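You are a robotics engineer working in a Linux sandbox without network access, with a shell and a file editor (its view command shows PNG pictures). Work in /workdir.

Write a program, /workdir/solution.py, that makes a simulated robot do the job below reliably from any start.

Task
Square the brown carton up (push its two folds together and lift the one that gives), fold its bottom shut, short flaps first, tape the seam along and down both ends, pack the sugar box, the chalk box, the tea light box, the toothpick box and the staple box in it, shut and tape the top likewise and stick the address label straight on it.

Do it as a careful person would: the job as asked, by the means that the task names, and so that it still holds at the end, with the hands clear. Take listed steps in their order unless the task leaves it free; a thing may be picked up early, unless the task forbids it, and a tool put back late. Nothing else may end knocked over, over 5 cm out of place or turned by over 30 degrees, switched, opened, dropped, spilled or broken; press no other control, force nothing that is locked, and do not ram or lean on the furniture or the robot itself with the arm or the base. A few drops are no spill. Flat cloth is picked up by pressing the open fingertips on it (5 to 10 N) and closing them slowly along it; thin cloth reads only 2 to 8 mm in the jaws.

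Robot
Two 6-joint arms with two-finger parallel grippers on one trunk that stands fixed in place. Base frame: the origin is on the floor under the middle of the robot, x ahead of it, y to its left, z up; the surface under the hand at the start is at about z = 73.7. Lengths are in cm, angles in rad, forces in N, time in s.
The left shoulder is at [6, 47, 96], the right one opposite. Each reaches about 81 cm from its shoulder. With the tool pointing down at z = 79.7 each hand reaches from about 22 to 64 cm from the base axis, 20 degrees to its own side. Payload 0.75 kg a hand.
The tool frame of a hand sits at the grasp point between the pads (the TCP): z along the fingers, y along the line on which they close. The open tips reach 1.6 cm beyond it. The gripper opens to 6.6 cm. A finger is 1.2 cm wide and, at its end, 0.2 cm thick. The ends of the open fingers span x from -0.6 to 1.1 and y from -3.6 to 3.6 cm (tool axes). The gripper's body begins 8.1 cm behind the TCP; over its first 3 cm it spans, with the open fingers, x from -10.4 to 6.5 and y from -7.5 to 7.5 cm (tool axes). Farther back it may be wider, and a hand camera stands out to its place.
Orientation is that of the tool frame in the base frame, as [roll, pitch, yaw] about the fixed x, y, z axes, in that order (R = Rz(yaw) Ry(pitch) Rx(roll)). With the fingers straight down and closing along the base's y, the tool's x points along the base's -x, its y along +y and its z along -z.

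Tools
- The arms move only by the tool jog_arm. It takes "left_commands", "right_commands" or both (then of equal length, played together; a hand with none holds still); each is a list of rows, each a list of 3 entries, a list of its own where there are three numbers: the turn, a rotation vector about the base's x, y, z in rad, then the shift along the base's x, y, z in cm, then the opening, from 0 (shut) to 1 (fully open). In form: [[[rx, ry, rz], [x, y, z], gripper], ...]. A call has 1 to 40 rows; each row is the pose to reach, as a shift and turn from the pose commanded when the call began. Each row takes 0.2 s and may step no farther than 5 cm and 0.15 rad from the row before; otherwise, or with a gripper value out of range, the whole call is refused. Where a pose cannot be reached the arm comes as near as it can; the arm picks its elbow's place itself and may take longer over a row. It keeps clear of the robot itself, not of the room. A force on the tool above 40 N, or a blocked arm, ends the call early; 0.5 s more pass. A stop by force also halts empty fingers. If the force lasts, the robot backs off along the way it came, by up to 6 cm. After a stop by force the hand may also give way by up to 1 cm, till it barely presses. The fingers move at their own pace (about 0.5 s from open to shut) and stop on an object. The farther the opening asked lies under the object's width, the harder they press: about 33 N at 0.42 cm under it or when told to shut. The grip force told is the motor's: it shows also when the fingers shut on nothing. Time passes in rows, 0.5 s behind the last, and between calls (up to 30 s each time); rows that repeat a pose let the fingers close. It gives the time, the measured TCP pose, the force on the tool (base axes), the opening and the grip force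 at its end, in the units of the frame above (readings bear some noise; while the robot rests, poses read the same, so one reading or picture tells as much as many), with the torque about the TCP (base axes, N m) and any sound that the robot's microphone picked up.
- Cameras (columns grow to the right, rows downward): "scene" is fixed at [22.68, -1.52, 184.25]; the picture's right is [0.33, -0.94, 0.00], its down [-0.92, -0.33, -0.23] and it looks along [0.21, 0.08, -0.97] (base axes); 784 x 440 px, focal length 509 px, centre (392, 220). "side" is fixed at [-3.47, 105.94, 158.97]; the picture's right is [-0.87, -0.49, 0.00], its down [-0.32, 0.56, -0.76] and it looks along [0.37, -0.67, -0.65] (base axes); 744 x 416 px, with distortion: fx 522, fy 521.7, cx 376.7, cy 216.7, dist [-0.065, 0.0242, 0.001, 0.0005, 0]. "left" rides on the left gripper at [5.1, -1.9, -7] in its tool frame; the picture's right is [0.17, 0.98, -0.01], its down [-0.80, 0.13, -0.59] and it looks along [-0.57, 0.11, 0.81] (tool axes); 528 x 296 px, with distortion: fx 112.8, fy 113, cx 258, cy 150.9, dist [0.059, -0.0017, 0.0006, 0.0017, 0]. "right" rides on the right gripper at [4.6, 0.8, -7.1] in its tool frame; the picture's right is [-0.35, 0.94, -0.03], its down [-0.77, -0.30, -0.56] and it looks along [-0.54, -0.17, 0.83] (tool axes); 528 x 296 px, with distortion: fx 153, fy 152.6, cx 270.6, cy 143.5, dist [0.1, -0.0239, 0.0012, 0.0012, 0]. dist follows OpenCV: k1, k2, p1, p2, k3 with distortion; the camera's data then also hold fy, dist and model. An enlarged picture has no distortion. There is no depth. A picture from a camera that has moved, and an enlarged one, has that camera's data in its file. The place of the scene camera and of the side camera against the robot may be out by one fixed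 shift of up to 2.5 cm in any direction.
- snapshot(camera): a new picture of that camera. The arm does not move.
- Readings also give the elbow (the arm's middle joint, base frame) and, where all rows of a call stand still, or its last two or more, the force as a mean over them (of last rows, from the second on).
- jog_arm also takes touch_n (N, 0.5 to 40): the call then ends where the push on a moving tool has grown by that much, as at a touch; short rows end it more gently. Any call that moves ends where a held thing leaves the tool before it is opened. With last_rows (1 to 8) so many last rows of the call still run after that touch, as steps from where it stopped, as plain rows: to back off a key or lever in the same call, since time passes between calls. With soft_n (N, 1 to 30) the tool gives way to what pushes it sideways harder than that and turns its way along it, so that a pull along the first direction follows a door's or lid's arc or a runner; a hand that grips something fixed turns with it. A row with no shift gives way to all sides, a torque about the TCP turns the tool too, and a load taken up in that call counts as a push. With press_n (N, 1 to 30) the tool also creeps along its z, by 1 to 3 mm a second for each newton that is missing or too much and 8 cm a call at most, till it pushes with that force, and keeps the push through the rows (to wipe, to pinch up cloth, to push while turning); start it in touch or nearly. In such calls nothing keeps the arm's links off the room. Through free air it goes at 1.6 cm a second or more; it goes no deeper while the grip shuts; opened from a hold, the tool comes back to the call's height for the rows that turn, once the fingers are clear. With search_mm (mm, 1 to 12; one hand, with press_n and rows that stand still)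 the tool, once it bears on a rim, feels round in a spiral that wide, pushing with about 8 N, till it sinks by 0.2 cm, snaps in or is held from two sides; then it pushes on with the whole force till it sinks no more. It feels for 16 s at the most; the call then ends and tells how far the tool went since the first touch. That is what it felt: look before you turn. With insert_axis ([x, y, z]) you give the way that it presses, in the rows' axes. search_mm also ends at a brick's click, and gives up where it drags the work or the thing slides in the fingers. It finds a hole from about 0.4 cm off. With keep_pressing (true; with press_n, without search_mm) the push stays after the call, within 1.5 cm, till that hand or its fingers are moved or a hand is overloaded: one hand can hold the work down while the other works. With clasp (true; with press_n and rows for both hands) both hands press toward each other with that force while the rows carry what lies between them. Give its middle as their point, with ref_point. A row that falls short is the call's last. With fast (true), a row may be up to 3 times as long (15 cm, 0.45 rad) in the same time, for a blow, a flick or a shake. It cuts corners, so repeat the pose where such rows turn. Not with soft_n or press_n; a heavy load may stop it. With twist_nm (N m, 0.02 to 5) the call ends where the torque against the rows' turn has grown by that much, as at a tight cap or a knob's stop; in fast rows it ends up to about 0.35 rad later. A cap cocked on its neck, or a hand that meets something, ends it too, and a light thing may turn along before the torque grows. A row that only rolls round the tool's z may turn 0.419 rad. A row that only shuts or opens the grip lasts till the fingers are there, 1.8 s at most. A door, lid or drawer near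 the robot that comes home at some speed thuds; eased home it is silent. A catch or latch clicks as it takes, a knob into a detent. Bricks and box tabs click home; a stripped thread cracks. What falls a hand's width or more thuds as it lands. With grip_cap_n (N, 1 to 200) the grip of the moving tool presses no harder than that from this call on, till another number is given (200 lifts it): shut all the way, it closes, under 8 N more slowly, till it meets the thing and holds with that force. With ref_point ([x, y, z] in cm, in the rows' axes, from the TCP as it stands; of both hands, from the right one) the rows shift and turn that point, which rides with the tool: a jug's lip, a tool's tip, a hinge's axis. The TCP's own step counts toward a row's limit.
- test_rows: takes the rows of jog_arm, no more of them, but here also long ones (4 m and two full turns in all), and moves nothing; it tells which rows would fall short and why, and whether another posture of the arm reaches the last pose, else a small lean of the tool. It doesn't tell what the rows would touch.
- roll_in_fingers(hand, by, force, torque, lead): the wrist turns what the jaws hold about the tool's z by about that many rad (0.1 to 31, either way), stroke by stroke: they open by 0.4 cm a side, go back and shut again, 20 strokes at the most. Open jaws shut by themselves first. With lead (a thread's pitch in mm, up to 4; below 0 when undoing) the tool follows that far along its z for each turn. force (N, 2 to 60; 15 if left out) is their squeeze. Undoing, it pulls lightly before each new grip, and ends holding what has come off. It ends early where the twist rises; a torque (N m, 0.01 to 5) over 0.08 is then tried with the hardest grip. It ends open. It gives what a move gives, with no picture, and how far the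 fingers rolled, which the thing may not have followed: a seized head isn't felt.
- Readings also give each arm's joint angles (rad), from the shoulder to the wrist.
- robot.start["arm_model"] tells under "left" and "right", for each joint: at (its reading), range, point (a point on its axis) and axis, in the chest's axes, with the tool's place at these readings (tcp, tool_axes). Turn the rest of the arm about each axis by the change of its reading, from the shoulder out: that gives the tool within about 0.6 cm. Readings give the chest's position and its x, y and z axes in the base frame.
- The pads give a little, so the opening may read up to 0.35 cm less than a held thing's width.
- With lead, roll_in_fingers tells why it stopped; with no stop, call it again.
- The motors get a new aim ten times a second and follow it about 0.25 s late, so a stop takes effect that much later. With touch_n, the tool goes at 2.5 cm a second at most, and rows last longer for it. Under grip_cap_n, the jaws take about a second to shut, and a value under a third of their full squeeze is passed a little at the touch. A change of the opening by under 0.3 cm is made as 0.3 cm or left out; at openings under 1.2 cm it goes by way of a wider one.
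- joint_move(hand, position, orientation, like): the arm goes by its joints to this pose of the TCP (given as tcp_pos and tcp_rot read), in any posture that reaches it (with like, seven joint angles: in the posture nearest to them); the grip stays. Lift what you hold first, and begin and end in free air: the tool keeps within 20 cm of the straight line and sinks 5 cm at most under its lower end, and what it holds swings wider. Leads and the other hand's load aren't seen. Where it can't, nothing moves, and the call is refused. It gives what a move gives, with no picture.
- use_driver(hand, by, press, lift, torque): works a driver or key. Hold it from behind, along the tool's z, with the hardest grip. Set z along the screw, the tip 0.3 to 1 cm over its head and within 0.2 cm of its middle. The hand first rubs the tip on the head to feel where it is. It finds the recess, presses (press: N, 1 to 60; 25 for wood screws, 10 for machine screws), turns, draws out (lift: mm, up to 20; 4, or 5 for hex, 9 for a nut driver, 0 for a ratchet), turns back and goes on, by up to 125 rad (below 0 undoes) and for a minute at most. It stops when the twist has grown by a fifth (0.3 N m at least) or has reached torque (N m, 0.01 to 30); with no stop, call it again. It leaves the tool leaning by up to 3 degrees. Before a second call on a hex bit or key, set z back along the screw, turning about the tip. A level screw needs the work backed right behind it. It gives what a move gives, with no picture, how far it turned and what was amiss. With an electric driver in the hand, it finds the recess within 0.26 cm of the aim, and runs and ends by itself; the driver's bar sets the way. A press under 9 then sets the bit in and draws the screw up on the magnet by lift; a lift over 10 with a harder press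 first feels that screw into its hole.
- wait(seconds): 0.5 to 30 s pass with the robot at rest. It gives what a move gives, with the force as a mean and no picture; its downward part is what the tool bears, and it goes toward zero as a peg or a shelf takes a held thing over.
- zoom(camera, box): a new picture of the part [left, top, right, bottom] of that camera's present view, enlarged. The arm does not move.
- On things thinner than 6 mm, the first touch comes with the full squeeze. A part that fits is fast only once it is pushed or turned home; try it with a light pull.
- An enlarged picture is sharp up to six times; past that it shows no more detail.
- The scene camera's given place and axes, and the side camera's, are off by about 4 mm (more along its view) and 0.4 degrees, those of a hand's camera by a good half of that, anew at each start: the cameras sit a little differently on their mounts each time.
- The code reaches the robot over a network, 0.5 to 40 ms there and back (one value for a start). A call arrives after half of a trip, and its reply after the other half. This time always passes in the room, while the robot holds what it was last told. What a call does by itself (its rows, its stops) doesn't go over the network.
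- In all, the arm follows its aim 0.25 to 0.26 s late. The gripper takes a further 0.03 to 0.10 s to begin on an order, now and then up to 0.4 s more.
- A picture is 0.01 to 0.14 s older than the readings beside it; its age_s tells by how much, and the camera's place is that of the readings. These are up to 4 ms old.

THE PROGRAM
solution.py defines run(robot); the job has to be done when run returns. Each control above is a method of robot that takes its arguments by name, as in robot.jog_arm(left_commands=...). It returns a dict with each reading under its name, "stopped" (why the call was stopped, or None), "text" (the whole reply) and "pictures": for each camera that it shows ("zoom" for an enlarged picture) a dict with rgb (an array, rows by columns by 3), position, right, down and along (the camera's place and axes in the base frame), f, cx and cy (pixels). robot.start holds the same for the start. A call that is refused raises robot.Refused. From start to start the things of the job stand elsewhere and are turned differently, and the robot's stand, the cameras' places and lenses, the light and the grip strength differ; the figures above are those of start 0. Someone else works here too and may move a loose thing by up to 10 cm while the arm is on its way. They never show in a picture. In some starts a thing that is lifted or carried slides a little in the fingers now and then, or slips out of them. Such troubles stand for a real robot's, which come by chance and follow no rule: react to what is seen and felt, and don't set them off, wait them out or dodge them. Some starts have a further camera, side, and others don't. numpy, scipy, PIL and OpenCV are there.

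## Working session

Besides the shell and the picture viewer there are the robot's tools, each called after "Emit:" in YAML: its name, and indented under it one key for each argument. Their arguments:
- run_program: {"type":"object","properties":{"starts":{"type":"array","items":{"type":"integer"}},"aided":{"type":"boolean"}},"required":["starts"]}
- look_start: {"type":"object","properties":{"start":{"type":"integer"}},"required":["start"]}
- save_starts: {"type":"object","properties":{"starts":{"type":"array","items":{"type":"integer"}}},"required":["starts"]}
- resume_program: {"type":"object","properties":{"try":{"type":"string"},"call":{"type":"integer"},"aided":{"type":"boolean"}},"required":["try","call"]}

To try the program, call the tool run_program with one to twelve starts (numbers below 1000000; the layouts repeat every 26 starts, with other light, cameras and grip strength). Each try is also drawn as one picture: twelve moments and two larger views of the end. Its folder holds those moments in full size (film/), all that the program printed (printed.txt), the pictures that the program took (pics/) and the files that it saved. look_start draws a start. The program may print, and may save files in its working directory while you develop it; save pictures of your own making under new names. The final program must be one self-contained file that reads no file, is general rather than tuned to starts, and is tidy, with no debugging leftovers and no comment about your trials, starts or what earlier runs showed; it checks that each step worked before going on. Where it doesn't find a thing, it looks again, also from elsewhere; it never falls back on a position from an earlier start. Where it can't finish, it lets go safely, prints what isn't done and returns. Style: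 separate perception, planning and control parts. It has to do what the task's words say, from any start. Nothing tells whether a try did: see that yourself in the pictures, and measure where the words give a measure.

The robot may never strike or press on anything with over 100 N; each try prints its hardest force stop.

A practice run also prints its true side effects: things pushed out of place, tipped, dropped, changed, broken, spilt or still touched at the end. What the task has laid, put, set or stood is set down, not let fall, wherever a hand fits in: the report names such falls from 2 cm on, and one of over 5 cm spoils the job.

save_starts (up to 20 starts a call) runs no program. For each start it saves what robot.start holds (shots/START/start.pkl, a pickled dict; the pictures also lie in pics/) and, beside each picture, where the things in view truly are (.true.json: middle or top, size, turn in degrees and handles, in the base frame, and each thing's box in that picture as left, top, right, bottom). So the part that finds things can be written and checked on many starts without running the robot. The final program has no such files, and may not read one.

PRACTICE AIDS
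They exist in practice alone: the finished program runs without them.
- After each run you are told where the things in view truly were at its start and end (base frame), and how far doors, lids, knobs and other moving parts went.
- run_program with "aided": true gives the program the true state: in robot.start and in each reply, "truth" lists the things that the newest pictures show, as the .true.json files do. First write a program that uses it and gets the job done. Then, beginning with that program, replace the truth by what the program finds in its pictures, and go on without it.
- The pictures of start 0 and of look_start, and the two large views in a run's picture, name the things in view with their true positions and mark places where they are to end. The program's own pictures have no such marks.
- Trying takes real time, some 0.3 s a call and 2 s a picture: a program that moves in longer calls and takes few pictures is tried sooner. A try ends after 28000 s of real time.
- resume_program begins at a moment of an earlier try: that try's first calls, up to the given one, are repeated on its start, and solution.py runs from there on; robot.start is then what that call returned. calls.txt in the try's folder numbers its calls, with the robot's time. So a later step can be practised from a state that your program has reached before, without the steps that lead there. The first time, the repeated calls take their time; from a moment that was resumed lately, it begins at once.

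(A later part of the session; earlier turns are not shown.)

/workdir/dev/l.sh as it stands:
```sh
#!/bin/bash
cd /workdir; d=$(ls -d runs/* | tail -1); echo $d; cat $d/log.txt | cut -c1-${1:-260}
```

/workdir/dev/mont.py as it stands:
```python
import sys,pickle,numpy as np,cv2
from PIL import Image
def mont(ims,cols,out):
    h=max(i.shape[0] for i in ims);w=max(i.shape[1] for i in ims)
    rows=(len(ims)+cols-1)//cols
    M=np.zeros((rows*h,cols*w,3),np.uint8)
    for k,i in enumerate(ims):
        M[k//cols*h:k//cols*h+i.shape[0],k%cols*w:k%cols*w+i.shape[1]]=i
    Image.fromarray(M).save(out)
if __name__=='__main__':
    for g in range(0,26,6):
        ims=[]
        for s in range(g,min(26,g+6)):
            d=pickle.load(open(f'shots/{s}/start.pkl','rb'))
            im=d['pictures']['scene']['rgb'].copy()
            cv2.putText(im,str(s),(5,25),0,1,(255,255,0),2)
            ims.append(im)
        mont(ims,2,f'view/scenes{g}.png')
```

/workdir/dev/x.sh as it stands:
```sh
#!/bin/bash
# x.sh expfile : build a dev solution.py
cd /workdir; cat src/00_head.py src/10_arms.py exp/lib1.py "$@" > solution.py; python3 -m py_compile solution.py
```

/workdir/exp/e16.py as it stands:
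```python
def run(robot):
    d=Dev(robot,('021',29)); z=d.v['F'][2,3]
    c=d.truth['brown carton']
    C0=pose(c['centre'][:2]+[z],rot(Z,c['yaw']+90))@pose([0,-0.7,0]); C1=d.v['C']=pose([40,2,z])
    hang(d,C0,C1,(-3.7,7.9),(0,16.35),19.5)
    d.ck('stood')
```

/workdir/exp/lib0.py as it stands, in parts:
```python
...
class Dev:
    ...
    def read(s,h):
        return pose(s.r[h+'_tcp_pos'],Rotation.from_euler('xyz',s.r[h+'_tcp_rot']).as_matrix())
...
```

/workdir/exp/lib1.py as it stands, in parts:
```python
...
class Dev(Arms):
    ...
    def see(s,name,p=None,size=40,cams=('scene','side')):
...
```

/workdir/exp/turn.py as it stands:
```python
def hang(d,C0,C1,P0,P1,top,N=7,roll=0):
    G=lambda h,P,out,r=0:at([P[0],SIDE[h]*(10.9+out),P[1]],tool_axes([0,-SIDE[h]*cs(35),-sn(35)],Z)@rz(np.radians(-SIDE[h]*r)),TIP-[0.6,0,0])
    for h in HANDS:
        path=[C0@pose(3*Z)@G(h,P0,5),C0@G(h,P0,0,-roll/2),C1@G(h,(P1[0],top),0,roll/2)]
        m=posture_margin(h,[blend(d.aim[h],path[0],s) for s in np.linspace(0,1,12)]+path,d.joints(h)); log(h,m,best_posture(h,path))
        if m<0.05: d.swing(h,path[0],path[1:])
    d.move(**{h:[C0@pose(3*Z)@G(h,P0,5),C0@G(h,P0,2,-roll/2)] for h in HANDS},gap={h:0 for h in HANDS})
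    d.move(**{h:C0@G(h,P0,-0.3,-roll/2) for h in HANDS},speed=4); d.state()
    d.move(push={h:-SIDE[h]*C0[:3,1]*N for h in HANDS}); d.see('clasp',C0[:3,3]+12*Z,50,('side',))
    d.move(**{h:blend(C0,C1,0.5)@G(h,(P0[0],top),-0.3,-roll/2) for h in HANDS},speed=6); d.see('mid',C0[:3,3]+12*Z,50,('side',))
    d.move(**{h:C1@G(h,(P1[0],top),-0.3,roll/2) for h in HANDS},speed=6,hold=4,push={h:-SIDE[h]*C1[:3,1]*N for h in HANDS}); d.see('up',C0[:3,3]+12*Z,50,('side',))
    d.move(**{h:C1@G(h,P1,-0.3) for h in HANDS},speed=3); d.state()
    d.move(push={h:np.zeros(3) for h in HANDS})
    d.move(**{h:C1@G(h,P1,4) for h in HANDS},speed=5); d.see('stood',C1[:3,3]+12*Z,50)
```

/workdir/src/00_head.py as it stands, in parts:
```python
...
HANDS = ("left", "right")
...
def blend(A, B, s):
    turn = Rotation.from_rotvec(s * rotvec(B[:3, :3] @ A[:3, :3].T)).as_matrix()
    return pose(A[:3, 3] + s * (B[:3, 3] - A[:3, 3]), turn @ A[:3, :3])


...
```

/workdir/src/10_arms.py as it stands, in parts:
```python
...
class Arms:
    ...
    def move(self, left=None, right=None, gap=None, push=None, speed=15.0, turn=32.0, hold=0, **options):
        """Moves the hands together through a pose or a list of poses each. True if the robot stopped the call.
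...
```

Emit:
resume_program:
  try: "021_start8"
  call: 29
  aided: true

```text
start 8: the program ran to its end; ended at 57 s after 13 calls; force stops 0; side effects: none; picture: runs/023_start8/film.png
truly, at the start (base frame, cm): brown carton middle [35.6, 12.9, 73.4], turned -95.0 degrees; sugar box middle [36.2, 35.0, 75.0], turned 71.0 degrees; brown carton inside top [31.1, 13.2, 81.0], turned -95.0 degrees; chalk box middle [64.1, 14.6, 74.3], turned -6.0 degrees; tea light box middle [54.4, 24.1, 74.9], turned -22.0 degrees; toothpick box middle [67.4, 27.3, 74.9], turned 80.0 degrees; staple box middle [48.9, 48.4, 74.5], turned 83.0 degrees; address label middle [35.0, -40.8, 80.7], turned -79.0 degrees; brown carton back bottom flap middle [25.5, -1.4, 74.3], turned to 0.0 degrees (shut 90.0, open 0.0); brown carton back wall middle [34.4, -2.1, 74.3], turned to 178.0 degrees (shut 90.0, open 0.0); brown carton front bottom flap middle [26.7, 13.6, 73.4], turned to 0.0 degrees (shut 90.0, open 0.0); brown carton back top flap middle [43.3, -2.8, 74.3], turned to 0.0 degrees (shut 90.0, open 0.0); brown carton left bottom flap middle [27.3, 16.5, 74.0], turned to 0.0 degrees (shut 90.0, open 0.0); brown carton left wall middle [35.8, 15.9, 74.0], turned to 2.0 degrees (shut 90.0, open 0.0); brown carton front top flap middle [44.4, 12.2, 73.4], turned to 0.0 degrees (shut 90.0, open 0.0); brown carton left top flap middle [44.3, 15.2, 74.0], turned to 0.0 degrees (shut 90.0, open 0.0)
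truly, at the end (base frame, cm): brown carton middle [36.5, 14.1, 73.4], turned -96.0 degrees; sugar box middle [36.2, 35.0, 75.0], turned 71.0 degrees; chalk box middle [64.1, 14.6, 74.3], turned -6.0 degrees; tea light box middle [54.4, 24.1, 74.9], turned -22.0 degrees; toothpick box middle [67.4, 27.3, 74.9], turned 80.0 degrees; staple box middle [48.9, 48.4, 74.5], turned 83.0 degrees; address label middle [35.0, -40.8, 80.7], turned -79.0 degrees; brown carton left wall middle [37.3, 22.2, 80.7], turned to 70.1 degrees (shut 90.0, open 0.0); brown carton back wall middle [36.0, 9.0, 87.8], turned to 109.9 degrees (shut 90.0, open 0.0); brown carton left top flap middle [45.8, 21.3, 80.7], turned to -0.0 degrees (shut 90.0, open 0.0); brown carton back top flap middle [44.8, 8.1, 87.8], turned to 0.1 degrees (shut 90.0, open 0.0); brown carton left bottom flap middle [28.9, 23.0, 80.7], turned to -0.0 degrees (shut 90.0, open 0.0); brown carton back bottom flap middle [27.1, 9.9, 87.8], turned to 0.1 degrees (shut 90.0, open 0.0); brown carton right top flap middle [43.6, 0.1, 80.5], turned to -0.0 degrees (shut 90.0, open 0.0); red tape gun middle [44.7, -23.9, 76.1], turned -18.0 degrees; brown carton front top flap middle [45.3, 13.2, 73.4], turned to 0.0 degrees (shut 90.0, open 0.0)
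truly, parts that move: brown carton back bottom flap turns from 90 (shut) to 0 (open) degrees: 0 at the start, 0 to 0.1 on the way, 0.1 at the end; brown carton back wall turns from 90 (shut) to 0 (open) degrees: 178 at the start, 95.7 to 178 on the way, 109.9 at the end; brown carton front bottom flap turns from 90 (shut) to 0 (open) degrees: 0 at the start, 0 to 0 on the way, 0 at the end; brown carton back top flap turns from 90 (shut) to 0 (open) degrees: 0 at the start, 0 to 0.1 on the way, 0.1 at the end; brown carton left bottom flap turns from 90 (shut) to 0 (open) degrees: 0 at the start, 0 to 0 on the way, -0 at the end; brown carton left wall turns from 90 (shut) to 0 (open) degrees: 2 at the start, 2 to 84.3 on the way, 70.1 at the end; brown carton front top flap turns from 90 (shut) to 0 (open) degrees: 0 at the start, 0 to 0 on the way, 0 at the end; brown carton left top flap turns from 90 (shut) to 0 (open) degrees: 0 at the start, 0 to 0 on the way, -0 at the end
```

```bash
cd /workdir && dev/l.sh | uniq; dev/v.py c=5 s=0.6 g=0.6 'v*'
```

```text
runs/023_start8
left 0.4218418265208945 (np.float64(0.7086196973136112), array([ 0.01,  0.35,  2.26,  2.03, -1.12, -0.59]))
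right 0.19867219666385658 (np.float64(0.36391464856447675), array([ 0.9 ,  0.43,  2.1 ,  2.12,  0.51, -2.5 ]))
#30 l [34.3 27.1 80.5] e [ 0.05  0.08 -0.07] 0.1 F [0 0 2] o 0.0
#30 r [30.5  0.8 80.7] e [-0.14 -0.01  0.08] 0.2 F [-1 -3  3] o 0.0
#31 l [33.9 24.8 80.4] e [-0.07  0.09 -0.16] 0.2 F [ 3  0 -1] o 0.0
#31 r [30.8  3.1 80.6] e [-0.14  0.05 -0.01] 0.3 F [-1 -4  1] o 0.0
  ==  bw=95.7 lw=84.3 rw=84.3 ([36.2, 14.1, 73.4], -98.0, 0) 
#32 l [33.7 24.5 80.4] e [-0.25 -0.25 -0.19] 0.5 F [4 5 0] o 0.0
#32 r [30.6  3.3 80.6] e [-0.34  0.19 -0.04] 0.4 F [-3 -8  1] o 0.0
  == clasp bw=95.9 lw=84.1 rw=84.1 ([36.4, 14.1, 73.4], -97.0, 0) 
#34 l [34.4 18.  92.3] e [-0.76 -0.88  0.11] 2.0 F [ 0 -1 -3] o 0.0
#34 r [32.6 -2.4 92.3] e [-0.99  0.59  0.07] 1.1 F [ 1  0 -3] o 0.0
  == mid bw=109.9 lw=70.1 rw=70.1 ([36.5, 14.1, 73.4], -96.0, 0) 
#36 l [39.  11.8 92.6] e [-0.99 -1.13  0.39] 1.7 F [-4  2  0] o 0.0
#36 r [38.8 -7.7 92.5] e [-1.21  1.24  0.34] 1.5 F [-4 -3  1] o 0.0
  == up bw=109.9 lw=70.1 rw=70.1 ([36.5, 14.1, 73.4], -96.0, 0) 
#38 l [38.9 11.8 89.2] e [-1.12 -1.17  0.17] 2.1 F [0 1 2] o 0.0
#38 r [38.8 -7.9 89.2] e [-1.18  1.09  0.16] 1.6 F [0 0 3] o 0.0
  ==  bw=109.9 lw=70.1 rw=70.1 ([36.5, 14.1, 73.4], -96.0, 0) 
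#39 l [39.9 12.8 89. ] e [-0.06 -0.19 -0.02] 0.3 F [0 0 1] o 0.0
#39 r [39.9 -9.1 88.9] e [-0.06 -0.14 -0.17] 0.2 F [0 1 2] o 0.0
#40 l [40.2 17.3 89.1] e [0.16 0.11 0.07] 0.2 F [ 4 -1 -3] o 0.0
#40 r [ 40.1 -13.3  89. ] e [ 0.11 -0.11 -0.07] 0.2 F [ 4  1 -3] o 0.0
  == stood bw=109.9 lw=70.1 ([36.5, 14.1, 73.4], -96.0, 0) 
CK stood 42
/workdir/runs/023_start8 5
```

View /workdir/view/a.png

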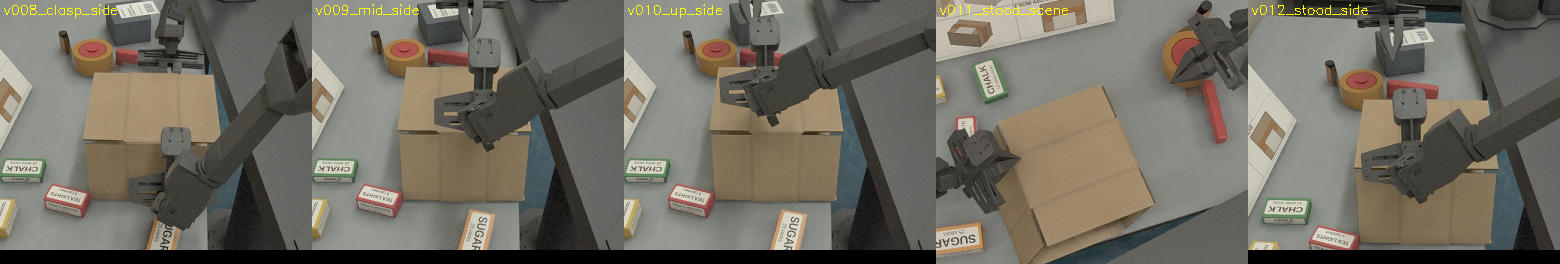

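```bash
cd /workdir && python3 - <<'E'
p='exp/turn.py';s=open(p).read()
s=s.replace("    d.move(**{h:blend(C0,C1,0.5)@G(h,(P0[0],top),-0.3,-roll/2) for h in HANDS},speed=6); d.see('mid',C0[:3,3]+12*Z,50,('side',))\n",
"""    for s in (0.05,0.1,0.2,0.35,0.6,1):
        d.move(**{h:blend(C0,C1,0.5*s)@G(h,(P0[0],P0[1]+(top-P0[1])*s),-0.3,-roll/2) for h in HANDS},speed=6); d.see('mid',C0[:3,3]+12*Z,40,('scene',))
""")
open(p,'w').write(s)
E
dev/x.sh exp/sq.py exp/turn.py exp/e16.py
```

```text
(no output)
```

Emit:
resume_program:
  try: "021_start8"
  call: 29
  aided: true

```text
start 8: the program ran to its end; ended at 61 s after 23 calls; force stops 0; side effects: none; picture: runs/024_start8/film.png
truly, at the start (base frame, cm): brown carton middle [35.6, 12.9, 73.4], turned -95.0 degrees; sugar box middle [36.2, 35.0, 75.0], turned 71.0 degrees; brown carton inside top [31.1, 13.2, 81.0], turned -95.0 degrees; chalk box middle [64.1, 14.6, 74.3], turned -6.0 degrees; tea light box middle [54.4, 24.1, 74.9], turned -22.0 degrees; toothpick box middle [67.4, 27.3, 74.9], turned 80.0 degrees; staple box middle [48.9, 48.4, 74.5], turned 83.0 degrees; address label middle [35.0, -40.8, 80.7], turned -79.0 degrees; brown carton back bottom flap middle [25.5, -1.4, 74.3], turned to 0.0 degrees (shut 90.0, open 0.0); brown carton back wall middle [34.4, -2.1, 74.3], turned to 178.0 degrees (shut 90.0, open 0.0); brown carton front bottom flap middle [26.7, 13.6, 73.4], turned to 0.0 degrees (shut 90.0, open 0.0); brown carton back top flap middle [43.3, -2.8, 74.3], turned to 0.0 degrees (shut 90.0, open 0.0); brown carton left bottom flap middle [27.3, 16.5, 74.0], turned to 0.0 degrees (shut 90.0, open 0.0); brown carton left wall middle [35.8, 15.9,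 74.0], turned to 2.0 degrees (shut 90.0, open 0.0); brown carton front top flap middle [44.4, 12.2, 73.4], turned to 0.0 degrees (shut 90.0, open 0.0); brown carton left top flap middle [44.3, 15.2, 74.0], turned to 0.0 degrees (shut 90.0, open 0.0)
truly, at the end (base frame, cm): brown carton middle [36.6, 14.1, 73.4], turned -95.0 degrees; sugar box middle [36.2, 35.0, 75.0], turned 71.0 degrees; chalk box middle [64.1, 14.6, 74.3], turned -6.0 degrees; tea light box middle [54.4, 24.1, 74.9], turned -22.0 degrees; toothpick box middle [67.4, 27.3, 74.9], turned 80.0 degrees; staple box middle [48.9, 48.4, 74.5], turned 83.0 degrees; address label middle [35.0, -40.8, 80.7], turned -79.0 degrees; brown carton back wall middle [36.2, 9.1, 87.9], turned to 109.5 degrees (shut 90.0, open 0.0); brown carton left wall middle [37.3, 22.2, 80.7], turned to 70.5 degrees (shut 90.0, open 0.0); brown carton left top flap middle [45.8, 21.5, 80.7], turned to 0.0 degrees (shut 90.0, open 0.0); brown carton back top flap middle [45.0, 8.3, 87.9], turned to 0.1 degrees (shut 90.0, open 0.0); brown carton left bottom flap middle [28.8, 22.9, 80.7], turned to 0.0 degrees (shut 90.0, open 0.0); brown carton back bottom flap middle [27.3, 9.8, 87.9], turned to 0.1 degrees (shut 90.0, open 0.0); brown carton right top flap middle [44.0, 0.2, 80.5], turned to -0.0 degrees (shut 90.0, open 0.0); brown carton front top flap middle [45.5, 13.3, 73.4], turned to 0.0 degrees (shut 90.0, open 0.0); red tape gun middle [44.7, -23.9, 76.1], turned -18.0 degrees
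truly, parts that move: brown carton back bottom flap turns from 90 (shut) to 0 (open) degrees: 0 at the start, 0 to 0.1 on the way, 0.1 at the end; brown carton back wall turns from 90 (shut) to 0 (open) degrees: 178 at the start, 95.7 to 178 on the way, 109.5 at the end; brown carton front bottom flap turns from 90 (shut) to 0 (open) degrees: 0 at the start, 0 to 0 on the way, 0 at the end; brown carton back top flap turns from 90 (shut) to 0 (open) degrees: 0 at the start, 0 to 0.1 on the way, 0.1 at the end; brown carton left bottom flap turns from 90 (shut) to 0 (open) degrees: 0 at the start, 0 to 0 on the way, 0 at the end; brown carton left wall turns from 90 (shut) to 0 (open) degrees: 2 at the start, 2 to 84.3 on the way, 70.5 at the end; brown carton front top flap turns from 90 (shut) to 0 (open) degrees: 0 at the start, 0 to 0 on the way, 0 at the end; brown carton left top flap turns from 90 (shut) to 0 (open) degrees: 0 at the start, 0 to 0 on the way, 0 at the end
```

```bash
cd /workdir && dev/l.sh | uniq | sed -n 9,32p; dev/v.py c=5 s=0.6 g=0.6 'v*mid*'
```

```text
#32 l [33.7 24.5 80.4] e [-0.25 -0.25 -0.19] 0.5 F [4 5 0] o 0.0
#32 r [30.6  3.3 80.6] e [-0.34  0.19 -0.04] 0.4 F [-3 -8  1] o 0.0
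  == clasp bw=95.9 lw=84.1 rw=84.1 ([36.4, 14.1, 73.4], -97.0, 0) 
#34 l [33.8 24.1 81.3] e [-0.21 -0.41  0.07] 0.3 F [ 3  2 -3] o 0.0
#34 r [30.8  3.  81.2] e [-0.27  0.17  0.02] 0.3 F [ 3  1 -5] o 0.0
  == mid bw=101.2 lw=78.8 rw=78.8 ([36.4, 14.1, 73.9], -97.0, 3) 
#36 l [33.6 23.6 81.7] e [-0.46 -0.58 -0.07] 0.9 F [ 1  2 -4] o 0.0
#36 r [30.7  2.7 81.8] e [-0.52  0.2   0.08] 0.4 F [ 2  3 -5] o 0.0
  == mid bw=105.9 lw=74.1 rw=74.1 ([36.4, 14.1, 74.3], -97.0, 5) 
#38 l [33.6 23.  82.8] e [-0.59 -0.56 -0.12] 1.1 F [-1  2 -3] o 0.0
#38 r [31.   2.1 83. ] e [-0.49  0.18  0.07] 0.7 F [ 3  3 -5] o 0.0
  == mid bw=107.8 lw=72.2 rw=72.2 ([36.4, 14.1, 74.2], -97.0, 5) 
#40 l [33.8 21.9 84.7] e [-0.58 -0.78  0.02] 1.4 F [ 0  2 -3] o 0.0
#40 r [31.2  1.2 84.6] e [-0.65  0.28 -0.08] 0.4 F [ 2  3 -4] o 0.0
  == mid bw=112.3 lw=67.7 rw=67.7 ([36.4, 14.1, 74.5], -97.0, 6) 
#42 l [34.1 20.6 87.7] e [-0.56 -0.62  0.12] 1.3 F [ 0  1 -3] o 0.0
#42 r [31.9 -0.3 87.6] e [-0.66  0.25  0.02] 0.8 F [ 2  2 -4] o 0.0
  == mid bw=110.9 lw=69.1 rw=69.1 ([36.6, 14.1, 74.1], -96.0, 4) 
#44 l [34.4 18.  92.4] e [-0.73 -0.87  0.17] 1.9 F [ 1  0 -3] o 0.0
#44 r [32.6 -2.4 92.2] e [-0.96  0.56  0.02] 1.0 F [ 0  1 -3] o 0.0
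  == mid bw=109.5 lw=70.5 rw=70.5 ([36.6, 14.1, 73.4], -95.0, 0) 
#46 l [39.  11.8 92.6] e [-1.03 -1.19  0.41] 1.7 F [-4  2  0] o 0.0
#46 r [38.9 -7.7 92.4] e [-1.1   1.26  0.23] 1.7 F [-4 -3  1] o 0.0
  == up bw=109.5 lw=70.5 rw=70.5 ([36.6, 14.1, 73.4], -95.0, 0) 
/workdir/runs/024_start8 6
```

```bash
cd /workdir && cat src/00_head.py && cat src/10_arms.py
```

```text
import numpy as np
import cv2
from scipy import ndimage, optimize
from scipy.spatial.transform import Rotation

X, Y, Z = np.eye(3)
HANDS = ("left", "right")


def unit(v):
    v = np.asarray(v, float)
    return v / np.linalg.norm(v, axis=-1, keepdims=True)


def rot(axis, degrees):
    return Rotation.from_rotvec(unit(axis) * np.radians(degrees)).as_matrix()


def rotvec(R):
    return Rotation.from_matrix(R[:3, :3]).as_rotvec()


def pose(p=(0, 0, 0), R=np.eye(3)):
    T = np.eye(4)
    T[:3, :3], T[:3, 3] = R, p
    return T


def inv(T):
    return pose(-T[:3, :3].T @ T[:3, 3], T[:3, :3].T)


def apply(T, points):
    return np.asarray(points, float) @ T[:3, :3].T + T[:3, 3]


def blend(A, B, s):
    turn = Rotation.from_rotvec(s * rotvec(B[:3, :3] @ A[:3, :3].T)).as_matrix()
    return pose(A[:3, 3] + s * (B[:3, 3] - A[:3, 3]), turn @ A[:3, :3])


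def tool_axes(fingers, bracket):
    """Tool orientation from the way the fingers point and the side on which the camera bracket stands out."""
    z = unit(fingers)
    x = -unit(np.asarray(bracket, float) - z * np.dot(z, bracket))
    return np.column_stack([x, np.cross(z, x), z])


SHOULDER = {"left": np.array([6.0, 47.0, 96.0]), "right": np.array([6.0, -47.0, 96.0])}
MIRROR = {"left": np.array([-1, 1, 1, -1, 1, -1]), "right": np.ones(6)}
UPPER_ARM, FOREARM, HAND_LENGTH = np.array([5.955, 0.0, 30.0]), 30.0, 19.97
JOINT_LOW = np.array([-3.054, -1.815, 0.035, -3.054, -1.832, -3.054])
JOINT_HIGH = np.array([3.054, 1.221, 3.106, 3.054, 2.199, 3.054])
FLANGE = np.array([[0.0, 0, 1], [0, 1, 0], [-1, 0, 0]])


def rx(a):
    return np.array([[1, 0, 0], [0, np.cos(a), -np.sin(a)], [0, np.sin(a), np.cos(a)]])


def ry(a):
    return np.array([[np.cos(a), 0, np.sin(a)], [0, 1, 0], [-np.sin(a), 0, np.cos(a)]])


def rz(a):
    return np.array([[np.cos(a), -np.sin(a), 0], [np.sin(a), np.cos(a), 0], [0, 0, 1]])


def forward(hand, q):
    """Tool pose, elbow and wrist for six joint angles (signs as on the right arm)."""
    elbow = SHOULDER[hand] + rz(q[0]) @ ry(q[1]) @ UPPER_ARM
    R = rz(q[0]) @ ry(q[1] + q[2] - np.pi / 2)
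    wrist = elbow + R[:, 0] * FOREARM
    R = R @ rx(q[3]) @ ry(q[4]) @ rx(q[5])
    return pose(wrist + R[:, 0] * HAND_LENGTH, R @ FLANGE), elbow, wrist


def inverse(hand, T, near=None):
    """Elbow-up joint angles for a tool pose, nearest to a posture; None where it is too far."""
    d = T[:3, 3] - T[:3, 2] * HAND_LENGTH - SHOULDER[hand]
    span, upper = np.linalg.norm(d), np.linalg.norm(UPPER_ARM)
    if not 5 < span < upper + FOREARM:
        return None
    rise = np.arctan2(d[2], np.hypot(d[0], d[1]))
    at_shoulder = np.arccos((upper ** 2 + span ** 2 - FOREARM ** 2) / (2 * upper * span))
    at_wrist = np.arccos((FOREARM ** 2 + span ** 2 - upper ** 2) / (2 * FOREARM * span))
    q0, q1 = np.arctan2(d[1], d[0]), np.arctan2(UPPER_ARM[2], UPPER_ARM[0]) - rise - at_shoulder
    pitch = at_wrist - rise
    W = (rz(q0) @ ry(pitch)).T @ T[:3, :3] @ FLANGE.T
    q3, q4, q5 = np.arctan2(W[1, 0], -W[2, 0]), np.arccos(np.clip(W[0, 0], -1, 1)), np.arctan2(W[0, 1], W[0, 2])
    q = np.array([q0, q1, pitch - q1 + np.pi / 2, q3, q4, q5])
    if near is None:
        return q
    both = np.array([q, q * [1, 1, 1, 1, -1, 1] + [0, 0, 0, np.pi, 0, np.pi]])
    both = near + (both - near + np.pi) % (2 * np.pi) - np.pi
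    return both[np.argmin(np.abs(both - near).sum(axis=1))]


def posture_margin(hand, poses, q):
    """The least room, in rad, that the joints keep from their limits and from a straight wrist along a path."""
    least = np.inf
    for T in poses:
        q = inverse(hand, T, q)
        if q is None:
            return -1.0
        least = min(least, np.min(q - JOINT_LOW), np.min(JOINT_HIGH - q), abs(q[4]) - 0.1, q[2] - 0.35)
    return least


def best_posture(hand, poses):
    """Of the two wrist postures at a path's start, the margin and joints of the one that follows it better."""
    q = inverse(hand, poses[0])
    if q is None:
        return -1.0, None
    flipped = (q * [1, 1, 1, 1, -1, 1] + [0, 0, 0, np.pi, 0, np.pi] + np.pi) % (2 * np.pi) - np.pi
    return max(((posture_margin(hand, poses, start), start) for start in (q, flipped)), key=lambda found: found[0])


class Halt(Exception):
    """A step has failed."""


TIP = np.array([0.25, 0.0, 1.6])
FULL_OPENING = 6.6
JOINT_STIFFNESS = np.array([72.0, 360.0, 400.0, 100.0, 150.0, 60.0])  # N m / rad
JOINT_SAG = np.array([0.0, 2.75, 1.9, 10.0, 2.5, 15.0]) * 1e-3  # rad / N m of the arm's own weight
JOINT_DRAG = np.array([2.5, 1.5, 2.0, 2.5, 3.0, 2.0]) * 1e-3  # rad
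JOINT_DRAG_UNDER_LOAD = np.array([0.0, 1.6, 1.6, 0.0, 0.0, 0.0]) * 1e-3  # rad / N m


def at(point, R, held=TIP):
    """Tool pose that puts a point of the tool, by default the fingertips, at a place."""
    return pose(np.asarray(point, float) - R @ held, R)


def joint_offsets(hand, q, push, burden):
    """How far each joint's command has to lead to bear the arm, a burden and a push, and its friction band."""
    T, elbow, wrist = forward(hand, q)
    shoulder, forearm = SHOULDER[hand], rz(q[0]) @ ry(q[1] + q[2] - np.pi / 2)
    axes = np.array([Z, forearm[:, 1], forearm[:, 1], forearm[:, 0], (forearm @ rx(q[3]))[:, 1], T[:3, 2]])
    pivots = np.array([shoulder, shoulder, elbow, wrist, wrist, wrist])

    def torques(point, force, last=5):
        return np.sum(np.cross(point - pivots, force) * axes, axis=1) / 100 * (np.arange(6) <= last)

    own = (torques((shoulder + elbow) / 2, 7.8 * Z, 1) + torques((elbow + wrist) / 2, 6.9 * Z, 2)
           + torques(apply(T, [-1, 0, -12]), 9.8 * Z))
    extra = torques(apply(T, TIP), push) + torques(apply(T, burden[1]), burden[0] * Z)
    return JOINT_SAG * own + extra / JOINT_STIFFNESS, JOINT_DRAG + JOINT_DRAG_UNDER_LOAD * np.abs(own + extra)


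class Arms:
    """Moves the hands to absolute poses, allowing for the sag, friction and softness of the joints."""

    def __init__(self, robot):
        self.robot, self.reading = robot, robot.start
        self.aim, self.sent, self.drag, self.push = {}, {}, {}, {}
        self.trim = {hand: np.zeros(6) for hand in HANDS}
        self.burden = {hand: (0.0, TIP) for hand in HANDS}
        self.gap = {hand: FULL_OPENING for hand in HANDS}
        for hand in HANDS:
            self.restart(hand, self.pose(hand))

    def restart(self, hand, T):
        self.aim[hand], self.sent[hand] = T.copy(), T.copy()
        self.drag[hand], self.push[hand] = np.zeros(6), np.zeros(3)

    def call(self, control, **arguments):
        self.reading = getattr(self.robot, control)(**arguments)

    def pose(self, hand):
        return pose(self.reading[hand + "_tcp_pos"], Rotation.from_euler("xyz", self.reading[hand + "_tcp_rot"]).as_matrix())

    def tip(self, hand):
        return apply(self.pose(hand), TIP)

    def joints(self, hand):
        return np.delete(self.reading[hand + "_joint angles"], 2) * MIRROR[hand]

    def opening(self, hand):
        return self.reading[hand + "_opening"]

    def swing(self, hand, T, then=()):
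        """Goes by the joints, through free air, into the posture that best suits the poses to come."""
        q = best_posture(hand, [T, *then])[1]
        if q is None:
            raise Halt(f"the {hand} hand cannot reach {T[:3, 3].round()}")
        self.call("joint_move", hand=hand, position=T[:3, 3].tolist(),
                  orientation=Rotation.from_matrix(T[:3, :3]).as_euler("xyz").tolist(),
                  like=np.insert(q * MIRROR[hand], 2, 0).tolist())
        self.restart(hand, T)
        self.trim[hand] = np.zeros(6)

    def commands(self, hand, path, pushes):
        """The poses to command so that the hand follows a path and pushes with the given forces."""
        poses, before = [], inverse(hand, self.aim[hand], self.joints(hand))
        for T, push in zip(path, pushes):
            q = inverse(hand, T, before)
            if q is None:
                raise Halt(f"the {hand} hand cannot reach {T[:3, 3].round()}")
            lead, band = joint_offsets(hand, q, push, self.burden[hand])
            self.drag[hand] = np.clip(self.drag[hand] + 2 * (q - before), -band, band)
            poses.append(forward(hand, q + lead + self.drag[hand] + self.trim[hand])[0])
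            before = q
        return poses

    def move(self, left=None, right=None, gap=None, push=None, speed=15.0, turn=32.0, hold=0, **options):
        """Moves the hands together through a pose or a list of poses each. True if the robot stopped the call.

        gap gives new finger openings in cm, push the forces that the fingertips build up on the way, both by hand.
        """
        gap, push = gap or {}, push or {}
        goals = {hand: [T] if isinstance(T, np.ndarray) else list(T) for hand, T in zip(HANDS, (left, right)) if T is not None}
        legs = max(map(len, goals.values()), default=1)
        for hand in (*gap, *push):
            goals.setdefault(hand, [self.aim[hand]] * legs)
        self.gap.update(gap)
        ramp = max([np.linalg.norm(push[hand] - self.push[hand]) / 3 for hand in push], default=0) / legs
        paths = {hand: [self.aim[hand]] for hand in goals}
        for leg in range(legs):
            ends = {hand: (paths[hand][-1], goals[hand][leg]) for hand in goals}
            rows = int(np.ceil(max(1, ramp, *(travel_time(A, B, speed, turn) / 0.2 - 1e-6 for A, B in ends.values()))))
            for hand, (A, B) in ends.items():
                paths[hand] += [blend(A, B, (row + 1) / rows) for row in range(rows)]
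        plans = {}
        for hand, path in paths.items():
            pushes = list(np.linspace(self.push[hand], push.get(hand, self.push[hand]), len(path)))
            plans[hand] = (path[1:] + path[-1:] * hold, pushes[1:] + pushes[-1:] * hold)
        return self.play(plans, options)

    def play(self, plans, options):
        for first in range(0, max(len(path) for path, _ in plans.values()), 40):
            rows = {}
            for hand, (path, pushes) in plans.items():
                path, pushes, origin = path[first:first + 40], pushes[first:first + 40], self.sent[hand]
                poses = self.commands(hand, path, pushes)
                rows[hand + "_commands"] = [[rotvec(T[:3, :3] @ origin[:3, :3].T).tolist(), (T[:3, 3] - origin[:3, 3]).tolist(),
                                             float(np.clip(self.gap[hand] / FULL_OPENING, 0, 1))] for T in poses]
                self.aim[hand], self.sent[hand], self.push[hand] = path[-1], poses[-1], pushes[-1]
            self.call("jog_arm", **rows, **options)
            short = "out of reach" in self.reading["text"]
            if self.reading["stopped"] or short:
                for hand in plans:
                    self.restart(hand, self.pose(hand))
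                if short:
                    raise Halt("an arm fell short of its pose")
                return True
        return False

    def go(self, hand, goal=None, gap=None, push=None, **options):
        """move for one hand."""
        return self.move(**{hand: self.aim[hand] if goal is None else goal}, gap=None if gap is None else {hand: gap},
                         push=None if push is None else {hand: np.asarray(push, float)}, **options)

    def shift(self, hand, by, **options):
        return self.go(hand, pose(by) @ self.aim[hand], **options)

    def settle(self, *hands, within=0.2, tries=3):
        """Corrects the commands of hands in free air till they read what is aimed at."""
        for _ in range(tries):
            off = [hand for hand in hands if np.linalg.norm(self.tip(hand) - apply(self.aim[hand], TIP)) > within]
            if not off:
                return
            for hand in off:
                q = self.joints(hand)
                error = inverse(hand, self.aim[hand], q) - inverse(hand, self.pose(hand), q)
                self.trim[hand] = self.trim[hand] + 0.8 * error
            self.move(**{hand: self.aim[hand] for hand in off})


def travel_time(A, B, speed, turn):
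    return max(np.linalg.norm(B[:3, 3] - A[:3, 3]) / speed, np.degrees(np.linalg.norm(rotvec(B[:3, :3] @ A[:3, :3].T))) / turn)
```

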